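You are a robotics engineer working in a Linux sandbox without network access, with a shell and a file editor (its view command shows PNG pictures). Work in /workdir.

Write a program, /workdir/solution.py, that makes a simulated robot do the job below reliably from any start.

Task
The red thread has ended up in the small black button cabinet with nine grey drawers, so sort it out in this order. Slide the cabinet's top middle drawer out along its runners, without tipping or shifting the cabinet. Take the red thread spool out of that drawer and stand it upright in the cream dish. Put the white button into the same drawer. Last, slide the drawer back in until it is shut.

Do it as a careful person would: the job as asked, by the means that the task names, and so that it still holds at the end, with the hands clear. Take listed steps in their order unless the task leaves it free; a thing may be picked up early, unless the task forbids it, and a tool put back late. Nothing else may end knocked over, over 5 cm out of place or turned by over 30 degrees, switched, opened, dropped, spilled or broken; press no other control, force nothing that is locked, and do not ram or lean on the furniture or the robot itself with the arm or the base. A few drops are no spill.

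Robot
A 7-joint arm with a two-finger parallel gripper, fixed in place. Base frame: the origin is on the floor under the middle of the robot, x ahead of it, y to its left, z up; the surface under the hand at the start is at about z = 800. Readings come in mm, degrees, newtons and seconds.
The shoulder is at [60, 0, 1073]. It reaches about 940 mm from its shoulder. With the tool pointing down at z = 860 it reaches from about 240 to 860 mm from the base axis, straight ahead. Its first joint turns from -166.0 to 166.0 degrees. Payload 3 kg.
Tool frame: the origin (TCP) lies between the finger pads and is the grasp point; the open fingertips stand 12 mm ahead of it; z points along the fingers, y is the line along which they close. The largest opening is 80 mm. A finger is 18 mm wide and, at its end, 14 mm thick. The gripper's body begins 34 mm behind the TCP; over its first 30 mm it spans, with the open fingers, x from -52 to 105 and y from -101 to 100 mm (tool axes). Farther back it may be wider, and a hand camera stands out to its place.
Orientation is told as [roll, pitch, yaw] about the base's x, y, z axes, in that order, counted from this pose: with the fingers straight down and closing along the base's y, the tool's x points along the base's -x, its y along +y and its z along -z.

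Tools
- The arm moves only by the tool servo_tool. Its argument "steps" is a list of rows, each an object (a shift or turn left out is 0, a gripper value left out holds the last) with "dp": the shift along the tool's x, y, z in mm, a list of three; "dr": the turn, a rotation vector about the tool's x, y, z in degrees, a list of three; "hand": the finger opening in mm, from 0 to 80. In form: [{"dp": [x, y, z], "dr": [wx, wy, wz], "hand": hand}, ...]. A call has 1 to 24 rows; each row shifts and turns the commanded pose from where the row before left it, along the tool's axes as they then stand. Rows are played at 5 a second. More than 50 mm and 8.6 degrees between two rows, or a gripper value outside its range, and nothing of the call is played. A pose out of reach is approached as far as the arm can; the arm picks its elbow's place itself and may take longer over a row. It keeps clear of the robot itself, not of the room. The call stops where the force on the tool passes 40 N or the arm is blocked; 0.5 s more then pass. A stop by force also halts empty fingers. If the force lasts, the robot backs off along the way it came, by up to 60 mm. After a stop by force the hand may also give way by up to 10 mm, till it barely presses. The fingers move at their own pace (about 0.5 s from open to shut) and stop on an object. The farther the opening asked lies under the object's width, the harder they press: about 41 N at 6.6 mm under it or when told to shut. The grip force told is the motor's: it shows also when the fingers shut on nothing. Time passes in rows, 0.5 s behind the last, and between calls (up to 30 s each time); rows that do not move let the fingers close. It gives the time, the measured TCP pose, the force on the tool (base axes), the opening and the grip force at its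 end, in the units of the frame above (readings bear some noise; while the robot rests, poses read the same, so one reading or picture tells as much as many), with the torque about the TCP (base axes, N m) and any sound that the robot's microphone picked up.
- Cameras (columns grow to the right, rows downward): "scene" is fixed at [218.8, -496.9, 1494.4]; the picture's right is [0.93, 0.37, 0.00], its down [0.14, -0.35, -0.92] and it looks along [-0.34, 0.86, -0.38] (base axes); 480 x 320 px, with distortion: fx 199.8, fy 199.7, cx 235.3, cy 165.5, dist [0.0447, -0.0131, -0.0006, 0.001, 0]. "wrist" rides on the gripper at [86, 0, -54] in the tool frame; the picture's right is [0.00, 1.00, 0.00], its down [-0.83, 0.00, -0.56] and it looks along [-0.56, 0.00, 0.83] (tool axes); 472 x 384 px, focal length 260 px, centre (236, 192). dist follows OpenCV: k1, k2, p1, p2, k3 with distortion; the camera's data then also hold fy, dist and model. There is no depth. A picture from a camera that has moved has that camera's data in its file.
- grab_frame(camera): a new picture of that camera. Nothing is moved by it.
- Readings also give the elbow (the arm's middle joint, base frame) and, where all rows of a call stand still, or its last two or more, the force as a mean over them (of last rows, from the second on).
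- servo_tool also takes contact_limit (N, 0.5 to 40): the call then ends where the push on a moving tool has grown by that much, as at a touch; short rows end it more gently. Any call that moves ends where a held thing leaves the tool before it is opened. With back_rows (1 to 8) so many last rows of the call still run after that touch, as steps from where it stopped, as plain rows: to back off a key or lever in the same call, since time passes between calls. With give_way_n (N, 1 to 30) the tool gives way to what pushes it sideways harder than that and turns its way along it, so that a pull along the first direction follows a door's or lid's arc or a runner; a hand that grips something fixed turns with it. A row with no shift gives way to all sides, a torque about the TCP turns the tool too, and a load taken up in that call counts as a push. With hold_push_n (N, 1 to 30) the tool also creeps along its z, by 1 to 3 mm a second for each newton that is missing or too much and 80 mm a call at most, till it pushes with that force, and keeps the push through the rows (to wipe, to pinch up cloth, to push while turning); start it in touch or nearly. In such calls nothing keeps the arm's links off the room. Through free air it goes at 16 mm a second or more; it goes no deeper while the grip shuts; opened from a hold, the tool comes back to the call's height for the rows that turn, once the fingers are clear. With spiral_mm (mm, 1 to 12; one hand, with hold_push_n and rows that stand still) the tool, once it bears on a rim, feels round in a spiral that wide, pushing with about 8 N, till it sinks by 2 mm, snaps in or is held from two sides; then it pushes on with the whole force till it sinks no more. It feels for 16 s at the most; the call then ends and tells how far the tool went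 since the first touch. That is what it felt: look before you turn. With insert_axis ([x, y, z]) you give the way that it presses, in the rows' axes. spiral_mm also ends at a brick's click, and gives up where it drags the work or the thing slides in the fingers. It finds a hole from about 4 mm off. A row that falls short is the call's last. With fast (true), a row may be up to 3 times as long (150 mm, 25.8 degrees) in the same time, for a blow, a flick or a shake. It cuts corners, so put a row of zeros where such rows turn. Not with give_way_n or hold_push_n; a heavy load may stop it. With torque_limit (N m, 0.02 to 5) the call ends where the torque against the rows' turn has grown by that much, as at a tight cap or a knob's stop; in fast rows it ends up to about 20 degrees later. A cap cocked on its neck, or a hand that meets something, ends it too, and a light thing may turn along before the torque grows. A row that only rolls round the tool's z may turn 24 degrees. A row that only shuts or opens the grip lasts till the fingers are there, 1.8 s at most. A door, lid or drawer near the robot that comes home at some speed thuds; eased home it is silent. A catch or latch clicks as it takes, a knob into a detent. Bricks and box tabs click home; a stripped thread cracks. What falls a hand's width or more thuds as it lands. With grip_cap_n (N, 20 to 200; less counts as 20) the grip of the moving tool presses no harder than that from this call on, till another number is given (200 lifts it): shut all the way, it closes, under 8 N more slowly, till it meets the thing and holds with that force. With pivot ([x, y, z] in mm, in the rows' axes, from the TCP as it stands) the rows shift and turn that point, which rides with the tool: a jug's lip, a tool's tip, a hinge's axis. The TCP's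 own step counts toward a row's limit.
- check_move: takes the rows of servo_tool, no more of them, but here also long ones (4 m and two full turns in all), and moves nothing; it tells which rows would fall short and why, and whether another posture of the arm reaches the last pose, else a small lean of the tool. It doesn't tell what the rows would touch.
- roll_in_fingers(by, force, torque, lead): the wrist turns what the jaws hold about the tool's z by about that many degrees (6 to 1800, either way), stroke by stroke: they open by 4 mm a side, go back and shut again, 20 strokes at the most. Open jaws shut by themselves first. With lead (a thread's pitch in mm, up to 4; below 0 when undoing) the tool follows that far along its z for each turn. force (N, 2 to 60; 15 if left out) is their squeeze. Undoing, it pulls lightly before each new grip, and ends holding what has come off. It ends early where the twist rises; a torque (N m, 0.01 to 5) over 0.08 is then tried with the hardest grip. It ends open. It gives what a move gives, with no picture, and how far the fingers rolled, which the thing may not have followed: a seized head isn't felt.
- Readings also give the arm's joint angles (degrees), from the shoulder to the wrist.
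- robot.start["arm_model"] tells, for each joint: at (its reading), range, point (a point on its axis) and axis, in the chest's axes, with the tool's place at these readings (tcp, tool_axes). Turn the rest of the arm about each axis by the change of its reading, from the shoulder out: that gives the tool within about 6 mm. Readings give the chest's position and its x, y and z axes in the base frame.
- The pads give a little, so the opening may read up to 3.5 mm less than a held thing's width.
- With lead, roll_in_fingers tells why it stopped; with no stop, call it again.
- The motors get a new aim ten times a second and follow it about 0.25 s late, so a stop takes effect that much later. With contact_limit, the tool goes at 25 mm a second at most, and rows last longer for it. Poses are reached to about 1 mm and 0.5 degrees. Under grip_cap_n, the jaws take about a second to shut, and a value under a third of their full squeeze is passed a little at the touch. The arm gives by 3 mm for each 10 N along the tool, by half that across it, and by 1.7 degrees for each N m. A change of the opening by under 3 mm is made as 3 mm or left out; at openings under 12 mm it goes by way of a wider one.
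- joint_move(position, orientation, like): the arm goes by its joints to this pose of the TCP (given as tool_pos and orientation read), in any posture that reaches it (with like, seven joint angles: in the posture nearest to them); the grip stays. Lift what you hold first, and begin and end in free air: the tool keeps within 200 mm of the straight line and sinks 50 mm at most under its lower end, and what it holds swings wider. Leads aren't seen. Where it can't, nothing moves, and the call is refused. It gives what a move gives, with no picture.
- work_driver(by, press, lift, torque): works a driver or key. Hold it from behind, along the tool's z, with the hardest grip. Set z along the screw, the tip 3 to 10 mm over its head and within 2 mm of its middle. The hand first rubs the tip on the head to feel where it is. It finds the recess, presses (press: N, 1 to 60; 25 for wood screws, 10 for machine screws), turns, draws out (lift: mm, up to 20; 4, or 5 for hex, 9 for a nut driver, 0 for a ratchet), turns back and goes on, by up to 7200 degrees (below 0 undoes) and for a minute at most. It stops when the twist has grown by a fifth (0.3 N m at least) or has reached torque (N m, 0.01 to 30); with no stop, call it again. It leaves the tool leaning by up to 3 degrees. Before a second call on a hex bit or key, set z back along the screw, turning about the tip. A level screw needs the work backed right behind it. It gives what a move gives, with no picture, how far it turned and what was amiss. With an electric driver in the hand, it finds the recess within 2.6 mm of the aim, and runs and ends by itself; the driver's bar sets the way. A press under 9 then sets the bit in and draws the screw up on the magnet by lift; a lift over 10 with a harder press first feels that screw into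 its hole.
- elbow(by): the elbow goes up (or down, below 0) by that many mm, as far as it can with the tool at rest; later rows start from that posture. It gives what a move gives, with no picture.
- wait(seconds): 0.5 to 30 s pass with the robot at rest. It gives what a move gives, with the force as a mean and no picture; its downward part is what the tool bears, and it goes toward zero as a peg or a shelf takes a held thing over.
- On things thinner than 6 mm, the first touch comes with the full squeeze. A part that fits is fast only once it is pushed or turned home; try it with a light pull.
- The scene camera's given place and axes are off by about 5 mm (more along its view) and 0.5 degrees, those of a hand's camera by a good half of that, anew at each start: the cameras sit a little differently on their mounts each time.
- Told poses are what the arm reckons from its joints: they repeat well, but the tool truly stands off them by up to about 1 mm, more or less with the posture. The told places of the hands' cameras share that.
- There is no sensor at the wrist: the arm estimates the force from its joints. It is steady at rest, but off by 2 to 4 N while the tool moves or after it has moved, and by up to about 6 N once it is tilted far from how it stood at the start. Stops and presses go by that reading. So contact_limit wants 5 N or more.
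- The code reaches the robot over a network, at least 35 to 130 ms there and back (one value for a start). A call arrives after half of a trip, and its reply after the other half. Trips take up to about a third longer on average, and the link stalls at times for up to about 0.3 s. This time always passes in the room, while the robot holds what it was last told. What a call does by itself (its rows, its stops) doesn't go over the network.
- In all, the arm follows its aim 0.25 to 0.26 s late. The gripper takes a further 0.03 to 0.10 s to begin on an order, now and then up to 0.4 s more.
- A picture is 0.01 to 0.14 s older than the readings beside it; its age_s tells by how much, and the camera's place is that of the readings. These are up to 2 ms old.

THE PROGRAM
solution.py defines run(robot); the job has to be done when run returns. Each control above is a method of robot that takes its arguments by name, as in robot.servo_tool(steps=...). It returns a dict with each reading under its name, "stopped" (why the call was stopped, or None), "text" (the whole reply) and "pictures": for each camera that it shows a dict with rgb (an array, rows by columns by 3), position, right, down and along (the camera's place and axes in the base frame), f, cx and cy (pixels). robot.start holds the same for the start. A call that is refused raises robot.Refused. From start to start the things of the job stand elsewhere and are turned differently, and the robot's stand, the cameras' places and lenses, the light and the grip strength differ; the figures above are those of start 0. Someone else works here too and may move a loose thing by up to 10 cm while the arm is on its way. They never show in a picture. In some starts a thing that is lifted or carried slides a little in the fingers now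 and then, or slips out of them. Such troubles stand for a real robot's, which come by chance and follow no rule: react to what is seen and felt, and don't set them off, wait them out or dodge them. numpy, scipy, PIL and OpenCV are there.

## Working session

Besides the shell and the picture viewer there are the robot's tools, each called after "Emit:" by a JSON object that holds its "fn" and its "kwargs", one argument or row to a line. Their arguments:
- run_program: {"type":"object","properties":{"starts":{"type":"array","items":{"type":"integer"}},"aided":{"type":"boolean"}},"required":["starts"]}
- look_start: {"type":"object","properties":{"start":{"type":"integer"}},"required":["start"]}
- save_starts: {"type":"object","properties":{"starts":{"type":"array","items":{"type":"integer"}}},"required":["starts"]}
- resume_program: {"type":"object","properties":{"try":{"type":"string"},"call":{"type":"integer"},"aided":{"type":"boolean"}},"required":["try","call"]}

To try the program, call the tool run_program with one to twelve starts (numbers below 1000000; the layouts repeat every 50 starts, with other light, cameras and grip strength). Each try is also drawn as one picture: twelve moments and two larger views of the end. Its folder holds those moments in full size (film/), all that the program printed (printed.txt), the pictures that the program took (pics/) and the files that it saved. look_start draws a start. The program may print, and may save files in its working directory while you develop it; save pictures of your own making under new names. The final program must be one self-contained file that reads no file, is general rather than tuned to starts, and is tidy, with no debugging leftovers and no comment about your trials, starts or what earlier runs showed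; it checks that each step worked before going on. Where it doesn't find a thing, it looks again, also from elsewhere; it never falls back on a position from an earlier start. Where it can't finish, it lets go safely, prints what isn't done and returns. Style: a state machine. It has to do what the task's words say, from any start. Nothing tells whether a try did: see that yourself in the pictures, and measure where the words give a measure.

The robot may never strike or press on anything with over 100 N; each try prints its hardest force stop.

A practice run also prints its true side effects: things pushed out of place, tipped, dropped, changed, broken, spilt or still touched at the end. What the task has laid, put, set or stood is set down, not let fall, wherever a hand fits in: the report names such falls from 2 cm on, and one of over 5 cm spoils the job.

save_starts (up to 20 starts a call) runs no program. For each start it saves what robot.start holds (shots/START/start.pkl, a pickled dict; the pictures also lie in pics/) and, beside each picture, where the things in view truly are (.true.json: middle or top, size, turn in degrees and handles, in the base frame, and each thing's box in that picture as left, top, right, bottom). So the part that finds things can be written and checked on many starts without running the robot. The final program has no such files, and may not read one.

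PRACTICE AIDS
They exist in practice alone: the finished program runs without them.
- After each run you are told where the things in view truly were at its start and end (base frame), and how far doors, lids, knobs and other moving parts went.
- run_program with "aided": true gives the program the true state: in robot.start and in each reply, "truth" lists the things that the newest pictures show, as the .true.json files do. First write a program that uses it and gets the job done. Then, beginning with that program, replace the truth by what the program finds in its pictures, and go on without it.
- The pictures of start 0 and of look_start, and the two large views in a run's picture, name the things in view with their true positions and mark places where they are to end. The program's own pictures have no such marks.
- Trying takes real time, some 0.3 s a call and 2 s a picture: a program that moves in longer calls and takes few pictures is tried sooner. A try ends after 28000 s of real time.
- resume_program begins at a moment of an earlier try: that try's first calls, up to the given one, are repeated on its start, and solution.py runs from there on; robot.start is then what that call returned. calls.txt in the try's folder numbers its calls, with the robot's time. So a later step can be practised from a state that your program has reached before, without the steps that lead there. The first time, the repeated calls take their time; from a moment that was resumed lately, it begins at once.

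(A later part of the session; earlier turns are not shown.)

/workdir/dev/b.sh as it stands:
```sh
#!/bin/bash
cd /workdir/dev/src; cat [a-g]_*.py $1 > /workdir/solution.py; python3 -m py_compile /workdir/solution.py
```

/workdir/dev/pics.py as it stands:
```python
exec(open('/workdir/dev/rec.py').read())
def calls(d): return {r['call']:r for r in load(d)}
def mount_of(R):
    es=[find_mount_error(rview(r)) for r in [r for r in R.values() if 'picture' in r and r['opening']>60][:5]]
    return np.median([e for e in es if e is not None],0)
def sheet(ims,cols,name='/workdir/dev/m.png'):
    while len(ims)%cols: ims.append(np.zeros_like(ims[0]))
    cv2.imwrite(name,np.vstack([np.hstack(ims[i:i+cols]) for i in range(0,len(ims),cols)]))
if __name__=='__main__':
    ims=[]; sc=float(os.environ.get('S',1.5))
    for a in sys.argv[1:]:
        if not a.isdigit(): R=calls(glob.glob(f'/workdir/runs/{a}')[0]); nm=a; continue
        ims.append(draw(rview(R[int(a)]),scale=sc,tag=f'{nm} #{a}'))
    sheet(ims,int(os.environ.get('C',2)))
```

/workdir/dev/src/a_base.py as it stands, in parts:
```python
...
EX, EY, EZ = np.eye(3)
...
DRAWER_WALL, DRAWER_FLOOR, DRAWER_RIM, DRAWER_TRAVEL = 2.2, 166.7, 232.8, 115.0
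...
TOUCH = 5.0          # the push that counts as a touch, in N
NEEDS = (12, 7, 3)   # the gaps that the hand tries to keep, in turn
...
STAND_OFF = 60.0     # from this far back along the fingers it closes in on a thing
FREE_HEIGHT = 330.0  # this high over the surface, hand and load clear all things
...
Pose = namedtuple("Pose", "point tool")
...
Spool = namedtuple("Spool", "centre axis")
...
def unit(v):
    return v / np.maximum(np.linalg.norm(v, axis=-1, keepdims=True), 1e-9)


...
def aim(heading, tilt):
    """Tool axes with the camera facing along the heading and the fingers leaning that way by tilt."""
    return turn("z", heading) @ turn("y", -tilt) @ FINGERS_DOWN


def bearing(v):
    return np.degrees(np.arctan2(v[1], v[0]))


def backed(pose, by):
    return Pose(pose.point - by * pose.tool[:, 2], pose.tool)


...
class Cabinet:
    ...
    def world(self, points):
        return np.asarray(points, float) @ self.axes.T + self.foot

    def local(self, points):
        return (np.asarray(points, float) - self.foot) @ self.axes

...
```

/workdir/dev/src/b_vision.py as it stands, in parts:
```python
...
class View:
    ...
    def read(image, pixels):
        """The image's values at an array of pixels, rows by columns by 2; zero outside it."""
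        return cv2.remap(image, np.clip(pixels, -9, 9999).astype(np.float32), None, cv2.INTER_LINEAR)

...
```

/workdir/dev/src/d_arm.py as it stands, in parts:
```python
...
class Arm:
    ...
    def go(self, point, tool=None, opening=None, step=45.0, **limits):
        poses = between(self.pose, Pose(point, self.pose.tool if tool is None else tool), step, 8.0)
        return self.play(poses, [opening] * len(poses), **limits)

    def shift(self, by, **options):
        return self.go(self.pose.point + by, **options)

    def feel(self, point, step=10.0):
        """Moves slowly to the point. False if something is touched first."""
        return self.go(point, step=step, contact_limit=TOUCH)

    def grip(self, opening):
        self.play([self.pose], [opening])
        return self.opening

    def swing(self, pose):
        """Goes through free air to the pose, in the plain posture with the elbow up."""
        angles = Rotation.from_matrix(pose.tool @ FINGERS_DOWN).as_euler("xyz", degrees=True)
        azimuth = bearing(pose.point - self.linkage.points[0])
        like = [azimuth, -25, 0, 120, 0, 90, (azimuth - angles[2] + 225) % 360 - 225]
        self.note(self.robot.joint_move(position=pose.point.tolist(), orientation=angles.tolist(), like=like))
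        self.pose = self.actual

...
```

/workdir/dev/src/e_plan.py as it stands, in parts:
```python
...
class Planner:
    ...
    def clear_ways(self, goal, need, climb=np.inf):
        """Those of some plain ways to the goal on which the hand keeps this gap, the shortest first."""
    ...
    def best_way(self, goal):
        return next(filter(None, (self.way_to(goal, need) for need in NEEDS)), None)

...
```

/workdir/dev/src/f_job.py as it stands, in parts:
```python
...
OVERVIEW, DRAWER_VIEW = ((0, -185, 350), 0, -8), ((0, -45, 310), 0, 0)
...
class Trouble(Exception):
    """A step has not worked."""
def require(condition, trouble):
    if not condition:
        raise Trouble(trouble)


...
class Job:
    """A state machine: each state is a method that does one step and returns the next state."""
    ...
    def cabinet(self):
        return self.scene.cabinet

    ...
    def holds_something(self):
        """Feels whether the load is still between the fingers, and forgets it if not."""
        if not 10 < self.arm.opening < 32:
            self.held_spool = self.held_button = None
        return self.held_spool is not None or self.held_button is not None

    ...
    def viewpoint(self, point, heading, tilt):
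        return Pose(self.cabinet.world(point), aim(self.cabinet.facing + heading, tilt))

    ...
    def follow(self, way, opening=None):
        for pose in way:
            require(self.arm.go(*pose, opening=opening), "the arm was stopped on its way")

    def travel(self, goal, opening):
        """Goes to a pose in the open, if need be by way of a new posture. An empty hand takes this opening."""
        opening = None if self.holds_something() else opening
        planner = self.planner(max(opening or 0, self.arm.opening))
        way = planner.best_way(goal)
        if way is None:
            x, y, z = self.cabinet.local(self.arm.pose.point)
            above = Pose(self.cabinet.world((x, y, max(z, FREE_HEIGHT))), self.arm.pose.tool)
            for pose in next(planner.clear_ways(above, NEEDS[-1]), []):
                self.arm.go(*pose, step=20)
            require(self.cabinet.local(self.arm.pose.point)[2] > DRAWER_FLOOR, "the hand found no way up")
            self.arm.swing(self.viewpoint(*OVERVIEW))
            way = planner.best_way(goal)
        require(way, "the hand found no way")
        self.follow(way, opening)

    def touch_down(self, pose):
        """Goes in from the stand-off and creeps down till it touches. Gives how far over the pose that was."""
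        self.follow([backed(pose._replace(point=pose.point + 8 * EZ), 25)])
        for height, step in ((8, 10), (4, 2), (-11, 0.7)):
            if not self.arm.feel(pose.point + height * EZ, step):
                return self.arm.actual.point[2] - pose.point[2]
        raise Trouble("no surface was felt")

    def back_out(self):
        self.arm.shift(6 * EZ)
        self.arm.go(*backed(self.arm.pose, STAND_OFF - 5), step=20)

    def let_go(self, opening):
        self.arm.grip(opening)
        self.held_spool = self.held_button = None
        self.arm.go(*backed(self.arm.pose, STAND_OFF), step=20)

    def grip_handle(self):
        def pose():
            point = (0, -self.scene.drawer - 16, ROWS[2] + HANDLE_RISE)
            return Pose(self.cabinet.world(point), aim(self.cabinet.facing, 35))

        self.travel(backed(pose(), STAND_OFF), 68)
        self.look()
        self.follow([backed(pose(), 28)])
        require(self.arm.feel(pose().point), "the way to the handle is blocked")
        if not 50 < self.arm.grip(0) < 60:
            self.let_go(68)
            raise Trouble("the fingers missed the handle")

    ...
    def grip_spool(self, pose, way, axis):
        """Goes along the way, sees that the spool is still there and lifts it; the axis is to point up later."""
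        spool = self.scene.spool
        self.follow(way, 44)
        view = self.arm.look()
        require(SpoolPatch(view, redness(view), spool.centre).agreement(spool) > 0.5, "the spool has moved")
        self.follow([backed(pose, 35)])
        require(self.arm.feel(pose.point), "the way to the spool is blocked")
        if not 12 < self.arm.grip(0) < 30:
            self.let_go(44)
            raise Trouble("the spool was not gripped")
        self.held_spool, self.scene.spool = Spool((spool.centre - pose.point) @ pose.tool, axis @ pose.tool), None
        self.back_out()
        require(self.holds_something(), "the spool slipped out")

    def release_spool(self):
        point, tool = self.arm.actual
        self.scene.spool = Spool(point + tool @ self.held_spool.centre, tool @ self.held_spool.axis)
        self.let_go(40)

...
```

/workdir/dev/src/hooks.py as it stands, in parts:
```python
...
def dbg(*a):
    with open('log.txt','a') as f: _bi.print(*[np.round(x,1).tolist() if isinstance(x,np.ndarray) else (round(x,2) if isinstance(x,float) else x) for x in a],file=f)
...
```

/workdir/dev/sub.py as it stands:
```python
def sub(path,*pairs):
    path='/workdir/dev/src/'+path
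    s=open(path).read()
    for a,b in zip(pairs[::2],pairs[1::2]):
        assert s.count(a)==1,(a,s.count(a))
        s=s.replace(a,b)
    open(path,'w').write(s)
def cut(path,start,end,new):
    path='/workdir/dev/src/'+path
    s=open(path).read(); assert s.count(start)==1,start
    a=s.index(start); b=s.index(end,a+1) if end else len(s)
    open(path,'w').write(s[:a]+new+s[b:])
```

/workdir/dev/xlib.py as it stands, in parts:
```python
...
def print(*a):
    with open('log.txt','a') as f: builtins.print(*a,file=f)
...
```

View /workdir/runs/021_start38/film.png

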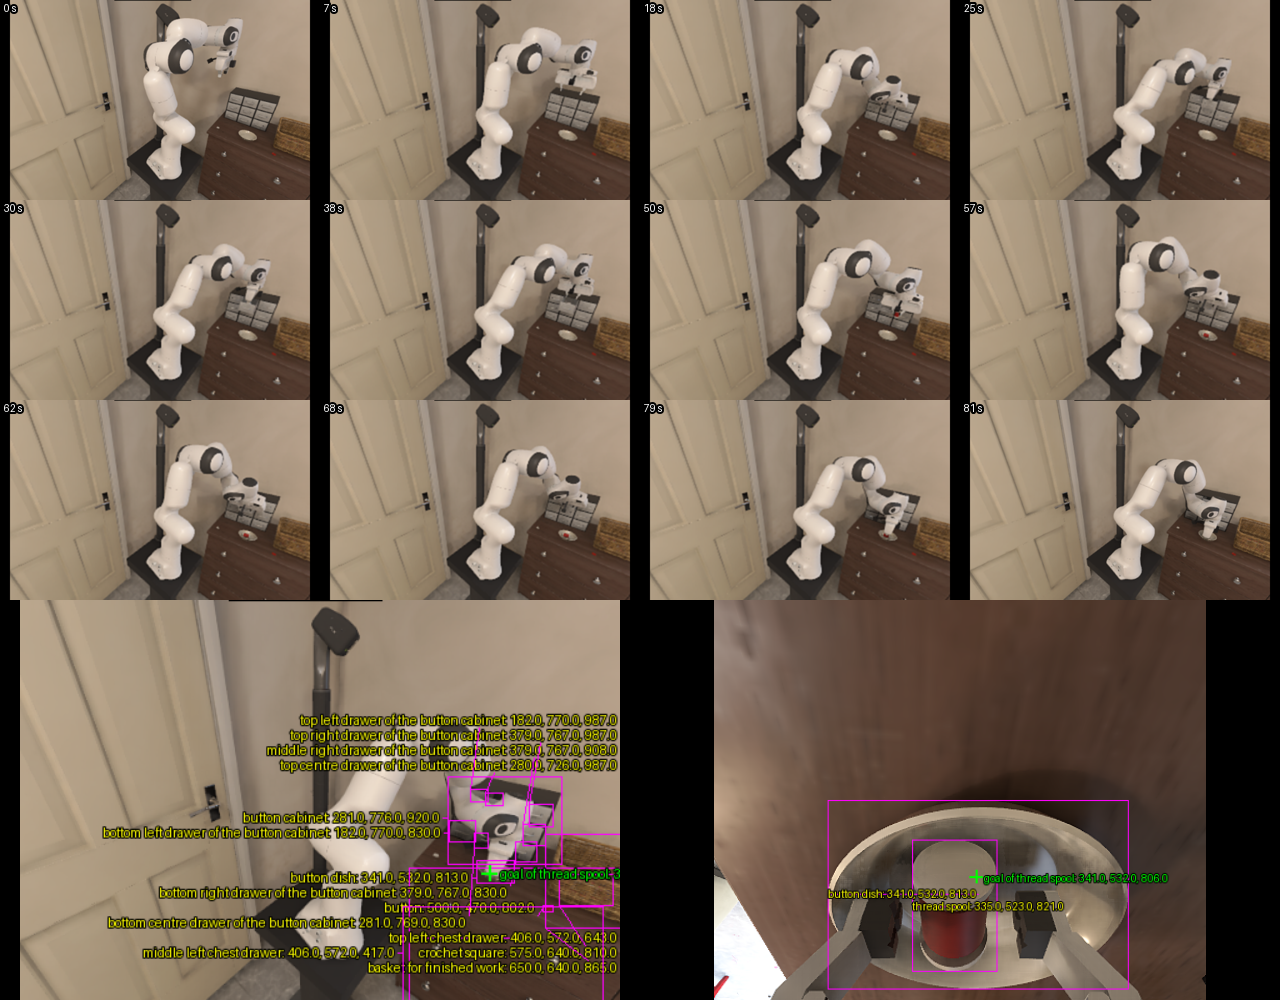

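```bash
cd /workdir; for s in 33 34; do echo == $s; sed -n '1,30p' runs/021_start$s/log.txt | cut -c1-230 ; done; grep -c "way to the handle" runs/0[12]*/log.txt | grep -v ":0"
```

```text
== 33
  #1 picture d=0.0 spool[230, 745, 988]t0 button[192, 553, 802]
STATE find_cabinet
  #2 joint 3.1 [215.4, 371.9, 1289.8] [0, 0, 85] F [0.0, 0.0, -0.9] op 79.9 q [66, -26, 1, 112, 0, 94, -18] 
  #3 picture d=0.0 button[192, 553, 802]
STATE survey
  #4 servo 6.5 [234.3, 512.6, 1152.0] [0, 8, 90] F [-0.9, -0.3, -0.2] op 79.9 q [66, 1, 6, 104, -2, 83, -17] 
  #5 picture d=0.0 spool[230, 745, 988]t0 button[192, 553, 802] dish[302, 501, 813] cab[230, 775, 920]y-90.0t0 button[450, 470, 802]
  SEEN cab [232.0, 695.6, 800.9, 0.3] d 0.13 dish [304.2, 501.6, 807.4] [71.3, -194.4, 6.5] button [194.4, 553.9, 802.9] [-38.3, -141.5, 2.0] spool None baskets [[[188.0, -162.0, -22.0], [372.0, 114.0, 135.0]]]
STATE pull_drawer
  #6 servo 8.7 [232.8, 646.6, 1054.4] [0, -35, 90] F [-0.2, -1.4, 0.4] op 68.0 q [64, 11, 12, 120, 23, 17, -35] 
  #7 picture d=0.0 cab[230, 775, 920]y-90.0t0 dish[302, 501, 813]
  #8 servo 9.6 [231.4, 664.8, 1029.8] [0, -35, 90] F [-0.3, -1.9, 0.6] op 68.0 q [65, 16, 12, 117, 22, 14, -35] 
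  #9 servo 11.7 [231.0, 681.1, 1006.2] [0, -35, 90] F [0.2, -1.6, -0.2] op 68.0 q [66, 20, 12, 115, 21, 12, -34] stopped in row 3: the force on the tool changed by as much as was asked; the commanded pos
TROUBLE pull_drawer Trouble('the way to the handle is blocked')
STATE survey
  #10 joint 14.2 [230.9, 509.5, 1151.2] [0, 8, 90] F [-2.2, 0.1, -1.4] op 68.0 q [66, 0, 7, 105, -2, 82, -17] 
  #11 servo 14.9 [230.0, 510.6, 1150.5] [0, 8, 90] F [-1.2, 0.3, -1.1] op 79.9 q [66, 1, 7, 104, -3, 83, -17] 
  #12 picture d=0.0 spool[230, 745, 988]t0 button[192, 553, 802] dish[302, 501, 813] cab[230, 775, 920]y-90.0t0 button[450, 470, 802]
  SEEN cab [232.0, 696.1, 801.2, 0.4] d 0.26 dish [304.2, 501.8, 807.7] [70.9, -194.8, 6.5] button [194.3, 554.0, 803.2] [-38.6, -141.8, 2.0] spool None baskets [[[186.0, -165.0, -22.0], [372.0, 105.0, 135.0]]]
STATE pull_drawer
  #13 servo 16.9 [232.4, 646.0, 1053.5] [0, -35, 90] F [-0.3, -1.5, 0.9] op 68.0 q [69, 11, 7, 120, 25, 18, -36] 
  #14 picture d=0.0 cab[230, 775, 920]y-90.0t0 dish[302, 501, 813]
  #15 servo 18.0 [230.1, 663.4, 1026.8] [0, -35, 90] F [-0.7, -1.2, -0.2] op 68.0 q [69, 15, 7, 118, 24, 15, -36] 
  #16 servo 19.6 [229.7, 679.2, 1003.2] [0, -35, 90] F [0.1, -1.6, 0.8] op 68.0 q [70, 20, 8, 115, 24, 13, -36] 
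  #17 servo 21.1 [229.9, 679.0, 1002.9] [0, -35, 90] F [-0.7, -2.4, 0.8] op 54.7 q [70, 20, 8, 115, 24, 13, -36] 
  #18 servo 21.9 [230.0, 679.1, 1002.7] [0, -35, 90] F [-0.8, -2.9, 4.1] op 54.7 q [69, 20, 8, 115, 24, 12, -36] 
  #19 servo 23.4 [229.5, 636.2, 1002.6] [0, -35, 90] F [0.0, 0.4, 5.8] op 54.7 q [65, 14, 13, 124, 30, 10, -42] 
  #20 servo 25.0 [229.5, 636.2, 1002.5] [0, -35, 90] F [0.1, -1.5, 0.7] op 67.7 q [65, 14, 13, 124, 30, 10, -42] 
  #21 servo 26.2 [230.9, 600.9, 1047.9] [0, -35, 90] F [1.4, -1.6, 1.5] op 67.7 q [63, 4, 13, 129, 30, 15, -42] 
  #22 picture d=42.4 cab[230, 774, 920]y-90.0t0 dish[302, 501, 813]
== 34
  #1 picture d=0.0 button[140, 463, 802]
STATE find_cabinet
  #2 joint 3.0 [215.3, 372.9, 1290.1] [0, 0, 85] F [1.2, 0.6, 2.2] op 80.0 q [66, -26, 1, 113, 0, 93, -18] 
  #3 picture d=0.0 button[140, 463, 802]
STATE survey
  #4 servo 6.1 [230.7, 409.6, 1150.7] [0, 8, 90] F [0.3, 0.0, 1.0] op 80.0 q [66, -16, 3, 123, -2, 81, -21] 
  #5 picture d=0.0 spool[230, 645, 988]t0 button[140, 463, 802] dish[263, 493, 813] cab[230, 675, 920]y-90.0t0 button[450, 370, 802]
  SEEN cab [230.3, 595.7, 800.8, 0.2] d 0.0 dish [263.5, 493.8, 807.3] [32.8, -102.1, 6.5] button [140.5, 464.1, 802.8] [-90.3, -131.3, 2.0] spool None baskets [[[188.0, -185.0, -22.0], [372.0, 199.0, 135.0]]]
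STATE pull_drawer
  #6 servo 8.3 [230.8, 544.5, 1052.8] [0, -35, 90] F [1.5, 0.2, 0.9] op 68.0 q [75, -4, -1, 138, 37, 15, -49] 
  #7 picture d=0.0 cab[230, 675, 920]y-90.0t0 dish[263, 493, 813]
  #8 servo 9.2 [230.9, 562.2, 1026.2] [0, -35, 90] F [0.0, 0.4, 0.7] op 68.0 q [76, 1, 0, 136, 42, 12, -52] 
  #9 servo 10.9 [230.6, 574.0, 1009.2] [0, -35, 90] F [-0.8, 1.1, 2.5] op 68.0 q [76, 5, 1, 133, 45, 11, -55] stopped in row 3: the force on the tool changed by as much as was asked; the commanded pos
TROUBLE pull_drawer Trouble('the way to the handle is blocked')
STATE survey
  #10 servo 12.1 [230.8, 522.1, 1083.2] [0, -35, 90] F [-1.2, 0.6, 1.4] op 80.0 q [73, -11, 0, 141, 31, 19, -44] 
  #11 servo 13.9 [230.6, 409.9, 1150.0] [0, 8, 90] F [1.4, 1.8, 2.9] op 80.0 q [61, -16, 7, 123, -2, 80, -22] 
  #12 picture d=0.0 spool[230, 645, 988]t0 button[140, 463, 802] dish[263, 493, 813] cab[230, 675, 920]y-90.0t0 button[450, 370, 802]
  SEEN cab [230.1, 594.7, 800.8, 0.5] d 0.05 dish [263.8, 492.8, 807.3] [32.9, -102.2, 6.5] button [141.0, 462.2, 802.8] [-90.1, -131.8, 2.0] spool None baskets [[[188.0, -185.0, -22.0], [372.0, 205.0, 135.0]]]
STATE pull_drawer
  #13 servo 16.1 [230.3, 543.9, 1052.8] [0, -35, 91] F [-0.7, -0.3, 1.8] op 68.0 q [71, -5, 3, 138, 37, 16, -50] 
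  #14 picture d=0.0 cab[230, 675, 920]y-90.0t0 dish[263, 493, 813]
  #15 servo 17.0 [230.9, 563.2, 1026.0] [0, -35, 90] F [-0.2, 0.1, 1.9] op 68.0 q [72, 1, 4, 135, 41, 12, -52] 
  #16 servo 18.6 [230.7, 578.8, 1002.7] [0, -35, 90] F [-0.4, -1.8, 1.1] op 68.0 q [72, 6, 5, 133, 45, 10, -56] 
  #17 servo 20.1 [230.8, 578.8, 1003.1] [0, -35, 90] F [-0.3, -0.8, 0.5] op 54.8 q [72, 6, 5, 133, 45, 10, -56] 
  #18 servo 20.8 [230.8, 578.8, 1003.1] [0, -35, 90] F [-1.3, -1.3, 6.8] op 54.8 q [71, 6, 6, 133, 46, 10, -57] 
  #19 servo 22.4 [230.8, 536.3, 1002.8] [0, -35, 90] F [0.7, 2.8, 8.6] op 54.8 q [70, 0, 7, 139, 54, 10, -64] 
  #20 servo 23.8 [230.7, 536.2, 1002.8] [0, -35, 90] F [0.2, 0.4, 1.2] op 67.6 q [70, 0, 7, 139, 53, 10, -64] 
  #21 servo 25.1 [231.0, 500.7, 1046.9] [0, -35, 90] F [1.0, 0.1, 0.4] op 67.6 q [66, -11, 7, 145, 43, 16, -55] 
  #22 picture d=42.0 cab[230, 674, 920]y-90.0t0 dish[263, 493, 813]
runs/021_start33/log.txt:1
runs/021_start34/log.txt:1
```

```bash
cd /workdir; cat > dev/t30.py <<'EOF'
exec(open('/workdir/dev/t17.py').read().split("if __name__")[0])
for d,cs in (('021_start33',(8,9,16)),('021_start34',(9,16)),('020_start26',(9,))):
    R=calls('/workdir/runs/'+d)
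    for c in cs:
        print(d,c,R[c]['kw']); print(R[c]['text'][:900]); print()
EOF
python3 dev/t30.py
```

```text
Traceback (most recent call last):
  File "/workdir/dev/t30.py", line 1, in <module>
    exec(open('/workdir/dev/t17.py').read().split("if __name__")[0])
    ~~~~^^^^^^^^^^^^^^^^^^^^^^^^^^^^^^^^^^^^^^^^^^^^^^^^^^^^^^^^^^^^
  File "<string>", line 1
    exec(open('/workdir/dev/pics.py').read().split("
                                                   ^
SyntaxError: unterminated string literal (detected at line 1)
```

```bash
cd /workdir; cat > dev/t30.py <<'EOF'
__name__='x'
exec(open('/workdir/dev/t17.py').read())
for d,cs in (('021_start33',(8,9,16)),('021_start34',(9,16)),('020_start26',(9,))):
    R=calls('/workdir/runs/'+d)
    for c in cs:
        print(d,c,str(R[c]['kw'])[:150]); print(R[c]['text'][:700]); print()
EOF
python3 dev/t30.py
```

```text
021_start33 8 {'steps': [{'dp': [0.20915499425025594, 1.4661679224363695, 31.519059684857545], 'dr': [0.16992136075877012, -5.785916570835209e-15, 0.242672852670544
t: 9.6
tool_pos: [231.4, 664.8, 1029.8]
orientation: [0.2, -35.3, 89.9]
contact_force: [-0.3, -1.9, 0.6]
torque: [0.19, -0.2, 0.07]
opening: 68.0
grasp_force: 0.0
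joint angles: [64.8, 15.6, 12.1, 117.4, 22.3, 14.1, -34.6]
elbow: [113.9, 153.8, 1355.8]
joints allow a turn about the tool's z of: [170.0, -230.0]
chest position: [0.1, -0.0, 1073.0]
chest axes: [[1.0, 0.0, 0.0], [0.0, 1.0, 0.0], [0.0, 0.0, 1.0]]

021_start33 9 {'steps': [{'dp': [-2.474875311300199e-14, -1.0101346259497636e-14, 9.333333333333355], 'dr': [0.0, 0.0, 0.0]}, {'dp': [6.762180253581104e-14, 1.82879
t: 11.7
tool_pos: [231.0, 681.1, 1006.2]
orientation: [0.3, -35.3, 89.9]
contact_force: [0.2, -1.6, -0.2]
torque: [0.08, -0.17, 0.18]
opening: 68.0
grasp_force: 0.0
joint angles: [65.5, 20.1, 12.0, 114.6, 21.3, 12.2, -33.9]
elbow: [121.0, 175.0, 1342.0]
joints allow a turn about the tool's z of: [170.0, -230.0]
chest position: [0.1, 0.1, 1073.0]
chest axes: [[1.0, 0.0, 0.0], [0.0, 1.0, 0.0], [0.0, 0.0, 1.0]]
stopped in row 3: the force on the tool changed by as much as was asked; the commanded pose now lies on the row's line, as far along as the tool got

021_start33 16 {'steps': [{'dp': [2.599551598033799e-14, -8.90740856862094e-15, 9.333333333333314], 'dr': [0.0, 0.0, 0.0]}, {'dp': [-6.726321808817516e-14, 1.9399504
t: 19.6
tool_pos: [229.7, 679.2, 1003.2]
orientation: [0.0, -34.7, 89.9]
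contact_force: [0.1, -1.6, 0.8]
torque: [0.14, -0.17, 0.12]
opening: 68.0
grasp_force: 0.0
joint angles: [69.6, 19.9, 7.9, 114.7, 23.9, 12.7, -35.5]
elbow: [114.0, 177.0, 1342.1]
joints allow a turn about the tool's z of: [170.0, -230.0]
chest position: [0.1, 0.1, 1073.0]
chest axes: [[1.0, 0.0, 0.0], [0.0, 1.0, 0.0], [0.0, 0.0, 1.0]]

021_start34 9 {'steps': [{'dp': [-2.1077940263768646e-14, 3.3932761112695014e-16, 9.333333333333348], 'dr': [0.0, 0.0, 0.0]}, {'dp': [6.972702564360331e-15, 5.61939
t: 10.9
tool_pos: [230.6, 574.0, 1009.2]
orientation: [0.3, -34.9, 89.7]
contact_force: [-0.8, 1.1, 2.5]
torque: [-0.21, -0.23, 0.13]
opening: 68.0
grasp_force: 0.1
joint angles: [75.9, 4.7, 0.7, 133.4, 44.8, 10.8, -55.1]
elbow: [85.2, 105.2, 1381.1]
joints allow a turn about the tool's z of: [170.0, -150.0]
chest position: [-0.1, -0.1, 1072.9]
chest axes: [[1.0, 0.0, 0.0], [0.0, 1.0, 0.0001], [0.0, -0.0001, 1.0]]
stopped in row 3: the force on the tool changed by as much as was asked; the commanded pose now lies on the row's line, as far along as the tool got

021_start34 16 {'steps': [{'dp': [-2.9150278821358334e-14, 1.1183763214686175e-14, 9.333333333333357], 'dr': [0.0, 0.0, 0.0]}, {'dp': [-1.0996359932293826e-15, -1.69
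t: 18.6
tool_pos: [230.7, 578.8, 1002.7]
orientation: [-0.2, -34.9, 90.3]
contact_force: [-0.4, -1.8, 1.1]
torque: [0.26, -0.16, 0.15]
opening: 68.0
grasp_force: 0.0
joint angles: [71.6, 6.2, 5.3, 132.7, 44.8, 9.9, -55.7]
elbow: [88.8, 112.0, 1378.0]
joints allow a turn about the tool's z of: [180.0, -240.0]
chest position: [-0.1, -0.0, 1072.9]
chest axes: [[1.0, 0.0, 0.0], [0.0, 1.0, 0.0], [0.0, 0.0, 1.0]]

020_start26 9 {'steps': [{'dp': [-1.0577264787944266e-14, -1.5324845452497086e-15, 9.333333333333346], 'dr': [0.0, 0.0, 0.0]}, {'dp': [-1.0577264787944266e-14, -1.5
t: 11.9
tool_pos: [330.3, 679.5, 1003.3]
orientation: [0.3, -35.1, 90.3]
contact_force: [1.2, 0.7, -0.4]
torque: [-0.19, 0.26, 0.27]
opening: 68.0
grasp_force: 0.0
joint angles: [59.5, 24.9, 9.9, 105.9, 28.8, 19.2, -48.0]
elbow: [153.1, 185.2, 1325.1]
joints allow a turn about the tool's z of: [180.0, -220.0]
chest position: [0.0, 0.0, 1073.1]
chest axes: [[1.0, 0.0, 0.0], [0.0, 1.0, -0.0001], [0.0, 0.0001, 1.0]]
```

```bash
cd /workdir; cat > dev/e1.py <<'EOF'
exec(open('/workdir/dev/sub.py').read())
cut('d_arm.py','    def feel(self, point, step=10.0):','    def grip(self','''    def feel(self, point, step=10.0):
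        """Moves slowly to the point. False if something is touched first; a stop counts once a creep repeats it."""
        for _ in range(4):
            if self.go(point, step=step, contact_limit=TOUCH):
                return True
            rest = point - self.pose.point
            if not self.shift(unit(rest) * min(np.linalg.norm(rest), 4), step=0.7, contact_limit=TOUCH):
                break
        return False

''')
cut('f_job.py','    def travel(self, goal, opening):','    def back_out(self):','''    def travel(self, goal, opening):
        """Goes to a pose in the open, if need be by way of a new posture. An empty hand takes this opening."""
        opening = None if self.holds_something() else opening
        planner = self.planner(max(opening or 0, self.arm.opening))
        way = planner.best_way(goal)
        if way is None:
            self.rise(planner)
            self.arm.swing(self.viewpoint(*OVERVIEW))
            way = planner.best_way(goal)
        require(way, "the hand found no way")
        self.follow(way, opening)

    def rise(self, planner):
        """Brings the hand up into the open; where it is hemmed in, it first feels its way back along the fingers."""
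        for _ in range(3):
            x, y, z = self.cabinet.local(self.arm.pose.point)
            above = Pose(self.cabinet.world((x, y, max(z, FREE_HEIGHT))), self.arm.pose.tool)
            way = next(planner.clear_ways(above, NEEDS[-1]), None)
            if way:
                for pose in way:
                    self.arm.go(*pose, step=20)
                break
            self.arm.feel(backed(self.arm.pose, 30).point)
        require(self.cabinet.local(self.arm.pose.point)[2] > DRAWER_FLOOR, "the hand found no way up")

    def close_in(self, pose, stretch):
        """Goes in from the stand-off, feeling its way over the last stretch, and out again if that is blocked."""
        self.follow([backed(pose, stretch)])
        if not self.arm.feel(pose.point) and np.linalg.norm(self.arm.actual.point - pose.point) > 6:
            self.arm.go(*backed(pose, STAND_OFF), step=20)
            raise Trouble("the fingers met something on their way in")

    def touch_down(self, pose):
        """Goes in from the stand-off and creeps down till it touches. Gives how far over the pose that was."""
        self.follow([backed(pose._replace(point=pose.point + 8 * EZ), 25)])
        for height, step in ((8, 10), (4, 2), (-13, 0.7)):
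            if not self.arm.feel(pose.point + height * EZ, step):
                return self.arm.actual.point[2] - pose.point[2]
        self.back_out()
        raise Trouble("no surface was felt")

''')
sub('f_job.py','''        self.follow([backed(pose(), 28)])
        require(self.arm.feel(pose().point), "the way to the handle is blocked")
''','''        self.close_in(pose(), 28)
''','''        self.follow([backed(pose, 35)])
        require(self.arm.feel(pose.point), "the way to the spool is blocked")
''','''        self.close_in(pose, 35)
''','''        self.held_spool, self.scene.spool = Spool((spool.centre - pose.point) @ pose.tool, axis @ pose.tool), None
''','''        point, tool = self.arm.actual
        self.held_spool, self.scene.spool = Spool((spool.centre - point) @ tool, axis @ tool), None
''')
EOF
python3 dev/e1.py; cat > dev/src/sab.py <<'EOF'

# ======== development: let go of the load once, low over the surface, to practise the recovery ========
_old_td=Job.touch_down
def _td(self,pose):
    s=self.arm.robot
    if s.state in SAB_STATES and not s.__dict__.get('done'):
        s.done=True; dbg('SABOTAGE')
        R=Rotation.from_rotvec(pose.tool[:,1]*-38,degrees=True).as_matrix() if pose.tool[2,0]>-0.2 else Rotation.from_rotvec(pose.tool[:,1]*38,degrees=True).as_matrix()
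        self.arm.go(*backed(pose,STAND_OFF-5))
        self.arm.go(pose.point+22*EZ,tilted(pose.tool),step=20)
        self.arm.grip(44); self.arm.go(*backed(self.arm.pose,50),step=20); self.arm.grip(0)
        raise Trouble('sabotage')
    return _old_td(self,pose)
def tilted(tool):
    tilt=np.degrees(np.arctan2(-tool[2,0],-tool[2,2])); h=bearing(tool[:,1])-90
    return aim(h,tilt+36 if tilt<18 else tilt-38)
Job.touch_down=_td
SAB_STATES=('stand_spool','park_spool')
EOF
dev/b.sh "hooks.py sab.py"
```

```text
(no output)
```

Emit:
{"fn": "run_program", "kwargs": {
  "starts": [38,39,40,41],
  "aided": true
}}

```text
start 38: the program ran to its end; ended at 133 s after 97 calls; force stops 0; side effects: red spool tipped; picture: runs/022_start38/film.png
truly, at the start (base frame, mm): top centre drawer of the button cabinet middle [280.0, 768.0, 987.0], slid to 0.0 (shut 0.0, open 115.0); button dish top [341.0, 532.0, 806.0], turned 179.0 degrees; button middle [149.0, 512.0, 802.0], turned 104.0 degrees; top left drawer of the button cabinet middle [181.0, 768.0, 987.0], slid to 0.0 (shut 0.0, open 115.0)
truly, at the end (base frame, mm): top centre drawer of the button cabinet middle [278.0, 660.0, 987.0], slid to 109.3 (shut 0.0, open 115.0); thread spool middle [323.0, 524.0, 821.0], turned -6.0 degrees; button dish top [341.0, 534.0, 806.0], turned -179.0 degrees; button middle [149.0, 512.0, 802.0], turned 104.0 degrees; button middle [278.0, 693.0, 968.0], turned -91.0 degrees; top right drawer of the button cabinet middle [378.0, 768.0, 987.0], slid to 0.0 (shut 0.0, open 115.0); top left drawer of the button cabinet middle [181.0, 771.0, 987.0], slid to 0.0 (shut 0.0, open 115.0); button dish middle [341.0, 534.0, 813.0], turned -179.0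 degrees; middle centre drawer of the button cabinet middle [279.0, 769.0, 908.0], slid to 0.0 (shut 0.0, open 115.0); button cabinet middle [280.0, 776.0, 920.0], turned -91.0 degrees; middle right drawer of the button cabinet middle [378.0, 768.0, 908.0], slid to 0.0 (shut 0.0, open 115.0); middle left drawer of the button cabinet middle [181.0, 771.0, 908.0], slid to 0.0 (shut 0.0, open 115.0); bottom centre drawer of the button cabinet middle [279.0, 769.0, 830.0], slid to 0.0 (shut 0.0, open 115.0); button middle [500.0, 470.0, 802.0], turned -90.0 degrees; bottom right drawer of the button cabinet middle [378.0, 768.0, 830.0], slid to 0.0 (shut 0.0, open 115.0); bottom left drawer of the button cabinet middle [181.0, 771.0, 830.0], slid to 0.0 (shut 0.0, open 115.0)
truly, parts that move: top centre drawer of the button cabinet slides from 0 (shut) to 115 (open) mm: 0 at the start, 0 to 109.3 on the way, 109.3 at the end; top left drawer of the button cabinet slides from 0 (shut) to 115 (open) mm: 0 at the start, 0 to 0 on the way, 0 at the end; top right drawer of the button cabinet slides from 0 (shut) to 115 (open) mm: 0 at the start, 0 to 0 on the way, 0 at the end; middle centre drawer of the button cabinet slides from 0 (shut) to 115 (open) mm: 0 at the start, 0 to 0 on the way, 0 at the end; middle right drawer of the button cabinet slides from 0 (shut) to 115 (open) mm: 0 at the start, 0 to 0 on the way, 0 at the end; middle left drawer of the button cabinet slides from 0 (shut) to 115 (open) mm: 0 at the start, 0 to 0 on the way, 0 at the end; bottom centre drawer of the button cabinet slides from 0 (shut) to 115 (open) mm: 0 at the start, 0 to 0 on the way, 0 at the end; bottom right drawer of the button cabinet slides from 0 (shut) to 115 (open) mm: 0 at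 the start, 0 to 0 on the way, 0 at the end
Stopping, as the fingers met something on their way in.
Not done, or not seen to be done: standing the spool in the dish, putting the white button into the drawer, shutting the drawer.

start 39: the program ran to its end; ended at 269 s after 198 calls; force stops 0; side effects: red spool tipped; picture: runs/022_start39/film.png
truly, at the start (base frame, mm): top centre drawer of the button cabinet middle [280.0, 668.0, 987.0], slid to 0.0 (shut 0.0, open 115.0); button dish top [330.0, 431.0, 806.0], turned -35.0 degrees; button middle [347.0, 540.0, 802.0], turned 7.0 degrees; top left drawer of the button cabinet middle [181.0, 668.0, 987.0], slid to 0.0 (shut 0.0, open 115.0)
truly, at the end (base frame, mm): top centre drawer of the button cabinet middle [279.0, 560.0, 987.0], slid to 107.2 (shut 0.0, open 115.0); thread spool middle [189.0, 373.0, 814.0], turned 159.0 degrees; button dish top [330.0, 431.0, 806.0], turned -35.0 degrees; button middle [193.0, 437.0, 802.0], turned -3.0 degrees; button middle [280.0, 591.0, 968.0], turned -91.0 degrees; top right drawer of the button cabinet middle [379.0, 667.0, 987.0], slid to 0.0 (shut 0.0, open 115.0); top left drawer of the button cabinet middle [181.0, 669.0, 987.0], slid to 0.0 (shut 0.0, open 115.0); button dish middle [330.0, 431.0, 813.0], turned -35.0 degrees; middle centre drawer of the button cabinet middle [280.0, 668.0, 908.0], slid to 0.0 (shut 0.0, open 115.0); button cabinet middle [280.0, 674.0, 920.0], turned -91.0 degrees; middle right drawer of the button cabinet middle [379.0, 667.0, 908.0], slid to 0.0 (shut 0.0, open 115.0); middle left drawer of the button cabinet middle [181.0, 669.0, 908.0], slid to 0.0 (shut 0.0, open 115.0); bottom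 centre drawer of the button cabinet middle [280.0, 668.0, 830.0], slid to 0.0 (shut 0.0, open 115.0); button middle [500.0, 370.0, 802.0], turned -90.0 degrees; bottom right drawer of the button cabinet middle [379.0, 667.0, 830.0], slid to 0.0 (shut 0.0, open 115.0); bottom left drawer of the button cabinet middle [181.0, 669.0, 830.0], slid to 0.0 (shut 0.0, open 115.0)
truly, parts that move: top centre drawer of the button cabinet slides from 0 (shut) to 115 (open) mm: 0 at the start, 0 to 107.2 on the way, 107.2 at the end; top left drawer of the button cabinet slides from 0 (shut) to 115 (open) mm: 0 at the start, 0 to 0 on the way, 0 at the end; top right drawer of the button cabinet slides from 0 (shut) to 115 (open) mm: 0 at the start, 0 to 0 on the way, 0 at the end; middle centre drawer of the button cabinet slides from 0 (shut) to 115 (open) mm: 0 at the start, 0 to 0 on the way, 0 at the end; middle right drawer of the button cabinet slides from 0 (shut) to 115 (open) mm: 0 at the start, 0 to 0 on the way, 0 at the end; middle left drawer of the button cabinet slides from 0 (shut) to 115 (open) mm: 0 at the start, 0 to 0 on the way, 0 at the end; bottom centre drawer of the button cabinet slides from 0 (shut) to 115 (open) mm: 0 at the start, 0 to 0 on the way, 0 at the end; bottom right drawer of the button cabinet slides from 0 (shut) to 115 (open) mm: 0 at the start, 0 to 0 on the way, 0 at the end
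Stopping, as sabotage.
Not done, or not seen to be done: standing the spool in the dish, putting the white button into the drawer, shutting the drawer.

start 40: the program ran to its end; ended at 107 s after 77 calls; force stops 0; side effects: red spool tipped; picture: runs/022_start40/film.png
truly, at the start (base frame, mm): top centre drawer of the button cabinet middle [230.0, 718.0, 987.0], slid to 0.0 (shut 0.0, open 115.0); button dish top [281.0, 468.0, 806.0], turned 148.0 degrees; button middle [169.0, 384.0, 802.0], turned -176.0 degrees; top left drawer of the button cabinet middle [131.0, 718.0, 987.0], slid to 0.0 (shut 0.0, open 115.0); top right drawer of the button cabinet middle [329.0, 718.0, 987.0], slid to 0.0 (shut 0.0, open 115.0); middle left drawer of the button cabinet middle [131.0, 718.0, 908.0], slid to 0.0 (shut 0.0, open 115.0); middle centre drawer of the button cabinet middle [230.0, 718.0, 908.0], slid to 0.0 (shut 0.0, open 115.0); button cabinet middle [230.0, 725.0, 920.0], turned -90.0 degrees
truly, at the end (base frame, mm): top centre drawer of the button cabinet middle [156.0, 634.0, 987.0], slid to 92.7 (shut 0.0, open 115.0); thread spool middle [266.0, 469.0, 821.0], turned -154.0 degrees; button dish top [280.0, 466.0, 806.0], turned 146.0 degrees; button middle [169.0, 384.0, 802.0], turned -176.0 degrees; button middle [168.0, 671.0, 968.0], turned -108.0 degrees; top right drawer of the button cabinet middle [278.0, 694.0, 987.0], slid to 0.0 (shut 0.0, open 115.0); top left drawer of the button cabinet middle [89.0, 752.0, 987.0], slid to 0.0 (shut 0.0, open 115.0); middle centre drawer of the button cabinet middle [183.0, 723.0, 908.0], slid to 0.0 (shut 0.0, open 115.0); button cabinet middle [185.0, 729.0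, 920.0], turned -107.0 degrees; middle right drawer of the button cabinet middle [278.0, 694.0, 908.0], slid to 0.0 (shut 0.0, open 115.0); middle left drawer of the button cabinet middle [89.0, 752.0, 908.0], slid to 0.0 (shut 0.0, open 115.0); button dish middle [280.0, 466.0, 813.0], turned 146.0 degrees; bottom centre drawer of the button cabinet middle [183.0, 723.0, 830.0], slid to 0.0 (shut 0.0, open 115.0); bottom right drawer of the button cabinet middle [278.0, 694.0, 830.0], slid to 0.0 (shut 0.0, open 115.0); bottom left drawer of the button cabinet middle [89.0, 752.0, 830.0], slid to 0.0 (shut 0.0, open 115.0)
truly, parts that move: top centre drawer of the button cabinet slides from 0 (shut) to 115 (open) mm: 0 at the start, 0 to 108.6 on the way, 92.7 at the end; top left drawer of the button cabinet slides from 0 (shut) to 115 (open) mm: 0 at the start, 0 to 0 on the way, 0 at the end; top right drawer of the button cabinet slides from 0 (shut) to 115 (open) mm: 0 at the start, 0 to 0 on the way, 0 at the end; middle left drawer of the button cabinet slides from 0 (shut) to 115 (open) mm: 0 at the start, 0 to 0 on the way, 0 at the end; middle centre drawer of the button cabinet slides from 0 (shut) to 115 (open) mm: 0 at the start, 0 to 0 on the way, 0 at the end; middle right drawer of the button cabinet slides from 0 (shut) to 115 (open) mm: 0 at the start, 0 to 0 on the way, 0 at the end; bottom centre drawer of the button cabinet slides from 0 (shut) to 115 (open) mm: 0 at the start, 0 to 0 on the way, 0 at the end; bottom right drawer of the button cabinet slides from 0 (shut) to 115 (open) mm: 0 at the start, 0 to 0 on the way, 0 at the end
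Stopping, as the fingers met something on their way in.
Not done, or not seen to be done: standing the spool in the dish, putting the white button into the drawer, shutting the drawer.

start 41: the program ran to its end; ended at 143 s after 103 calls; force stops 0; side effects: red spool on the floor; red spool was dropped, not set down; picture: runs/022_start41/film.png
truly, at the start (base frame, mm): top centre drawer of the button cabinet middle [280.0, 768.0, 987.0], slid to 0.0 (shut 0.0, open 115.0); button dish top [247.0, 532.0, 806.0], turned 37.0 degrees; button middle [311.0, 634.0, 802.0], turned 0.0 degrees; top left drawer of the button cabinet middle [181.0, 768.0, 987.0], slid to 0.0 (shut 0.0, open 115.0); middle left drawer of the button cabinet middle [181.0, 768.0, 908.0], slid to 0.0 (shut 0.0, open 115.0)
truly, at the end (base frame, mm): top centre drawer of the button cabinet middle [279.0, 659.0, 987.0], slid to 109.7 (shut 0.0, open 115.0); button dish top [247.0, 532.0, 806.0], turned 37.0 degrees; button middle [346.0, 479.0, 802.0], turned -41.0 degrees; button middle [279.0, 690.0, 968.0], turned -91.0 degrees; top left drawer of the button cabinet middle [181.0, 769.0, 987.0], slid to 0.0 (shut 0.0, open 115.0); top right drawer of the button cabinet middle [378.0, 768.0, 987.0], slid to 0.0 (shut 0.0, open 115.0); button dish middle [247.0, 532.0, 813.0], turned 37.0 degrees; middle centre drawer of the button cabinet middle [280.0, 769.0, 908.0], slid to 0.0 (shut 0.0, open 115.0); button cabinet middle [280.0, 775.0, 920.0], turned -90.0 degrees; middle left drawer of the button cabinet middle [181.0, 769.0, 908.0], slid to 0.0 (shut 0.0, open 115.0); middle right drawer of the button cabinet middle [378.0, 768.0, 908.0],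 slid to 0.0 (shut 0.0, open 115.0); bottom centre drawer of the button cabinet middle [280.0, 769.0, 830.0], slid to 0.0 (shut 0.0, open 115.0); button middle [500.0, 470.0, 802.0], turned -90.0 degrees; bottom left drawer of the button cabinet middle [181.0, 769.0, 830.0], slid to 0.0 (shut 0.0, open 115.0); bottom right drawer of the button cabinet middle [378.0, 768.0, 830.0], slid to 0.0 (shut 0.0, open 115.0)
truly, parts that move: top centre drawer of the button cabinet slides from 0 (shut) to 115 (open) mm: 0 at the start, 0 to 109.7 on the way, 109.7 at the end; top left drawer of the button cabinet slides from 0 (shut) to 115 (open) mm: 0 at the start, 0 to 0 on the way, 0 at the end; middle left drawer of the button cabinet slides from 0 (shut) to 115 (open) mm: 0 at the start, 0 to 0 on the way, 0 at the end; top right drawer of the button cabinet slides from 0 (shut) to 115 (open) mm: 0 at the start, 0 to 0 on the way, 0 at the end; middle centre drawer of the button cabinet slides from 0 (shut) to 115 (open) mm: 0 at the start, 0 to 0 on the way, 0 at the end; middle right drawer of the button cabinet slides from 0 (shut) to 115 (open) mm: 0 at the start, 0 to 0 on the way, 0 at the end; bottom centre drawer of the button cabinet slides from 0 (shut) to 115 (open) mm: 0 at the start, 0 to 0 on the way, 0 at the end; bottom left drawer of the button cabinet slides from 0 (shut) to 115 (open) mm: 0 at the start, 0 to 0 on the way, 0 at the end
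Stopping, as the spool was not found.
Not done, or not seen to be done: standing the spool in the dish, putting the white button into the drawer, shutting the drawer.
```

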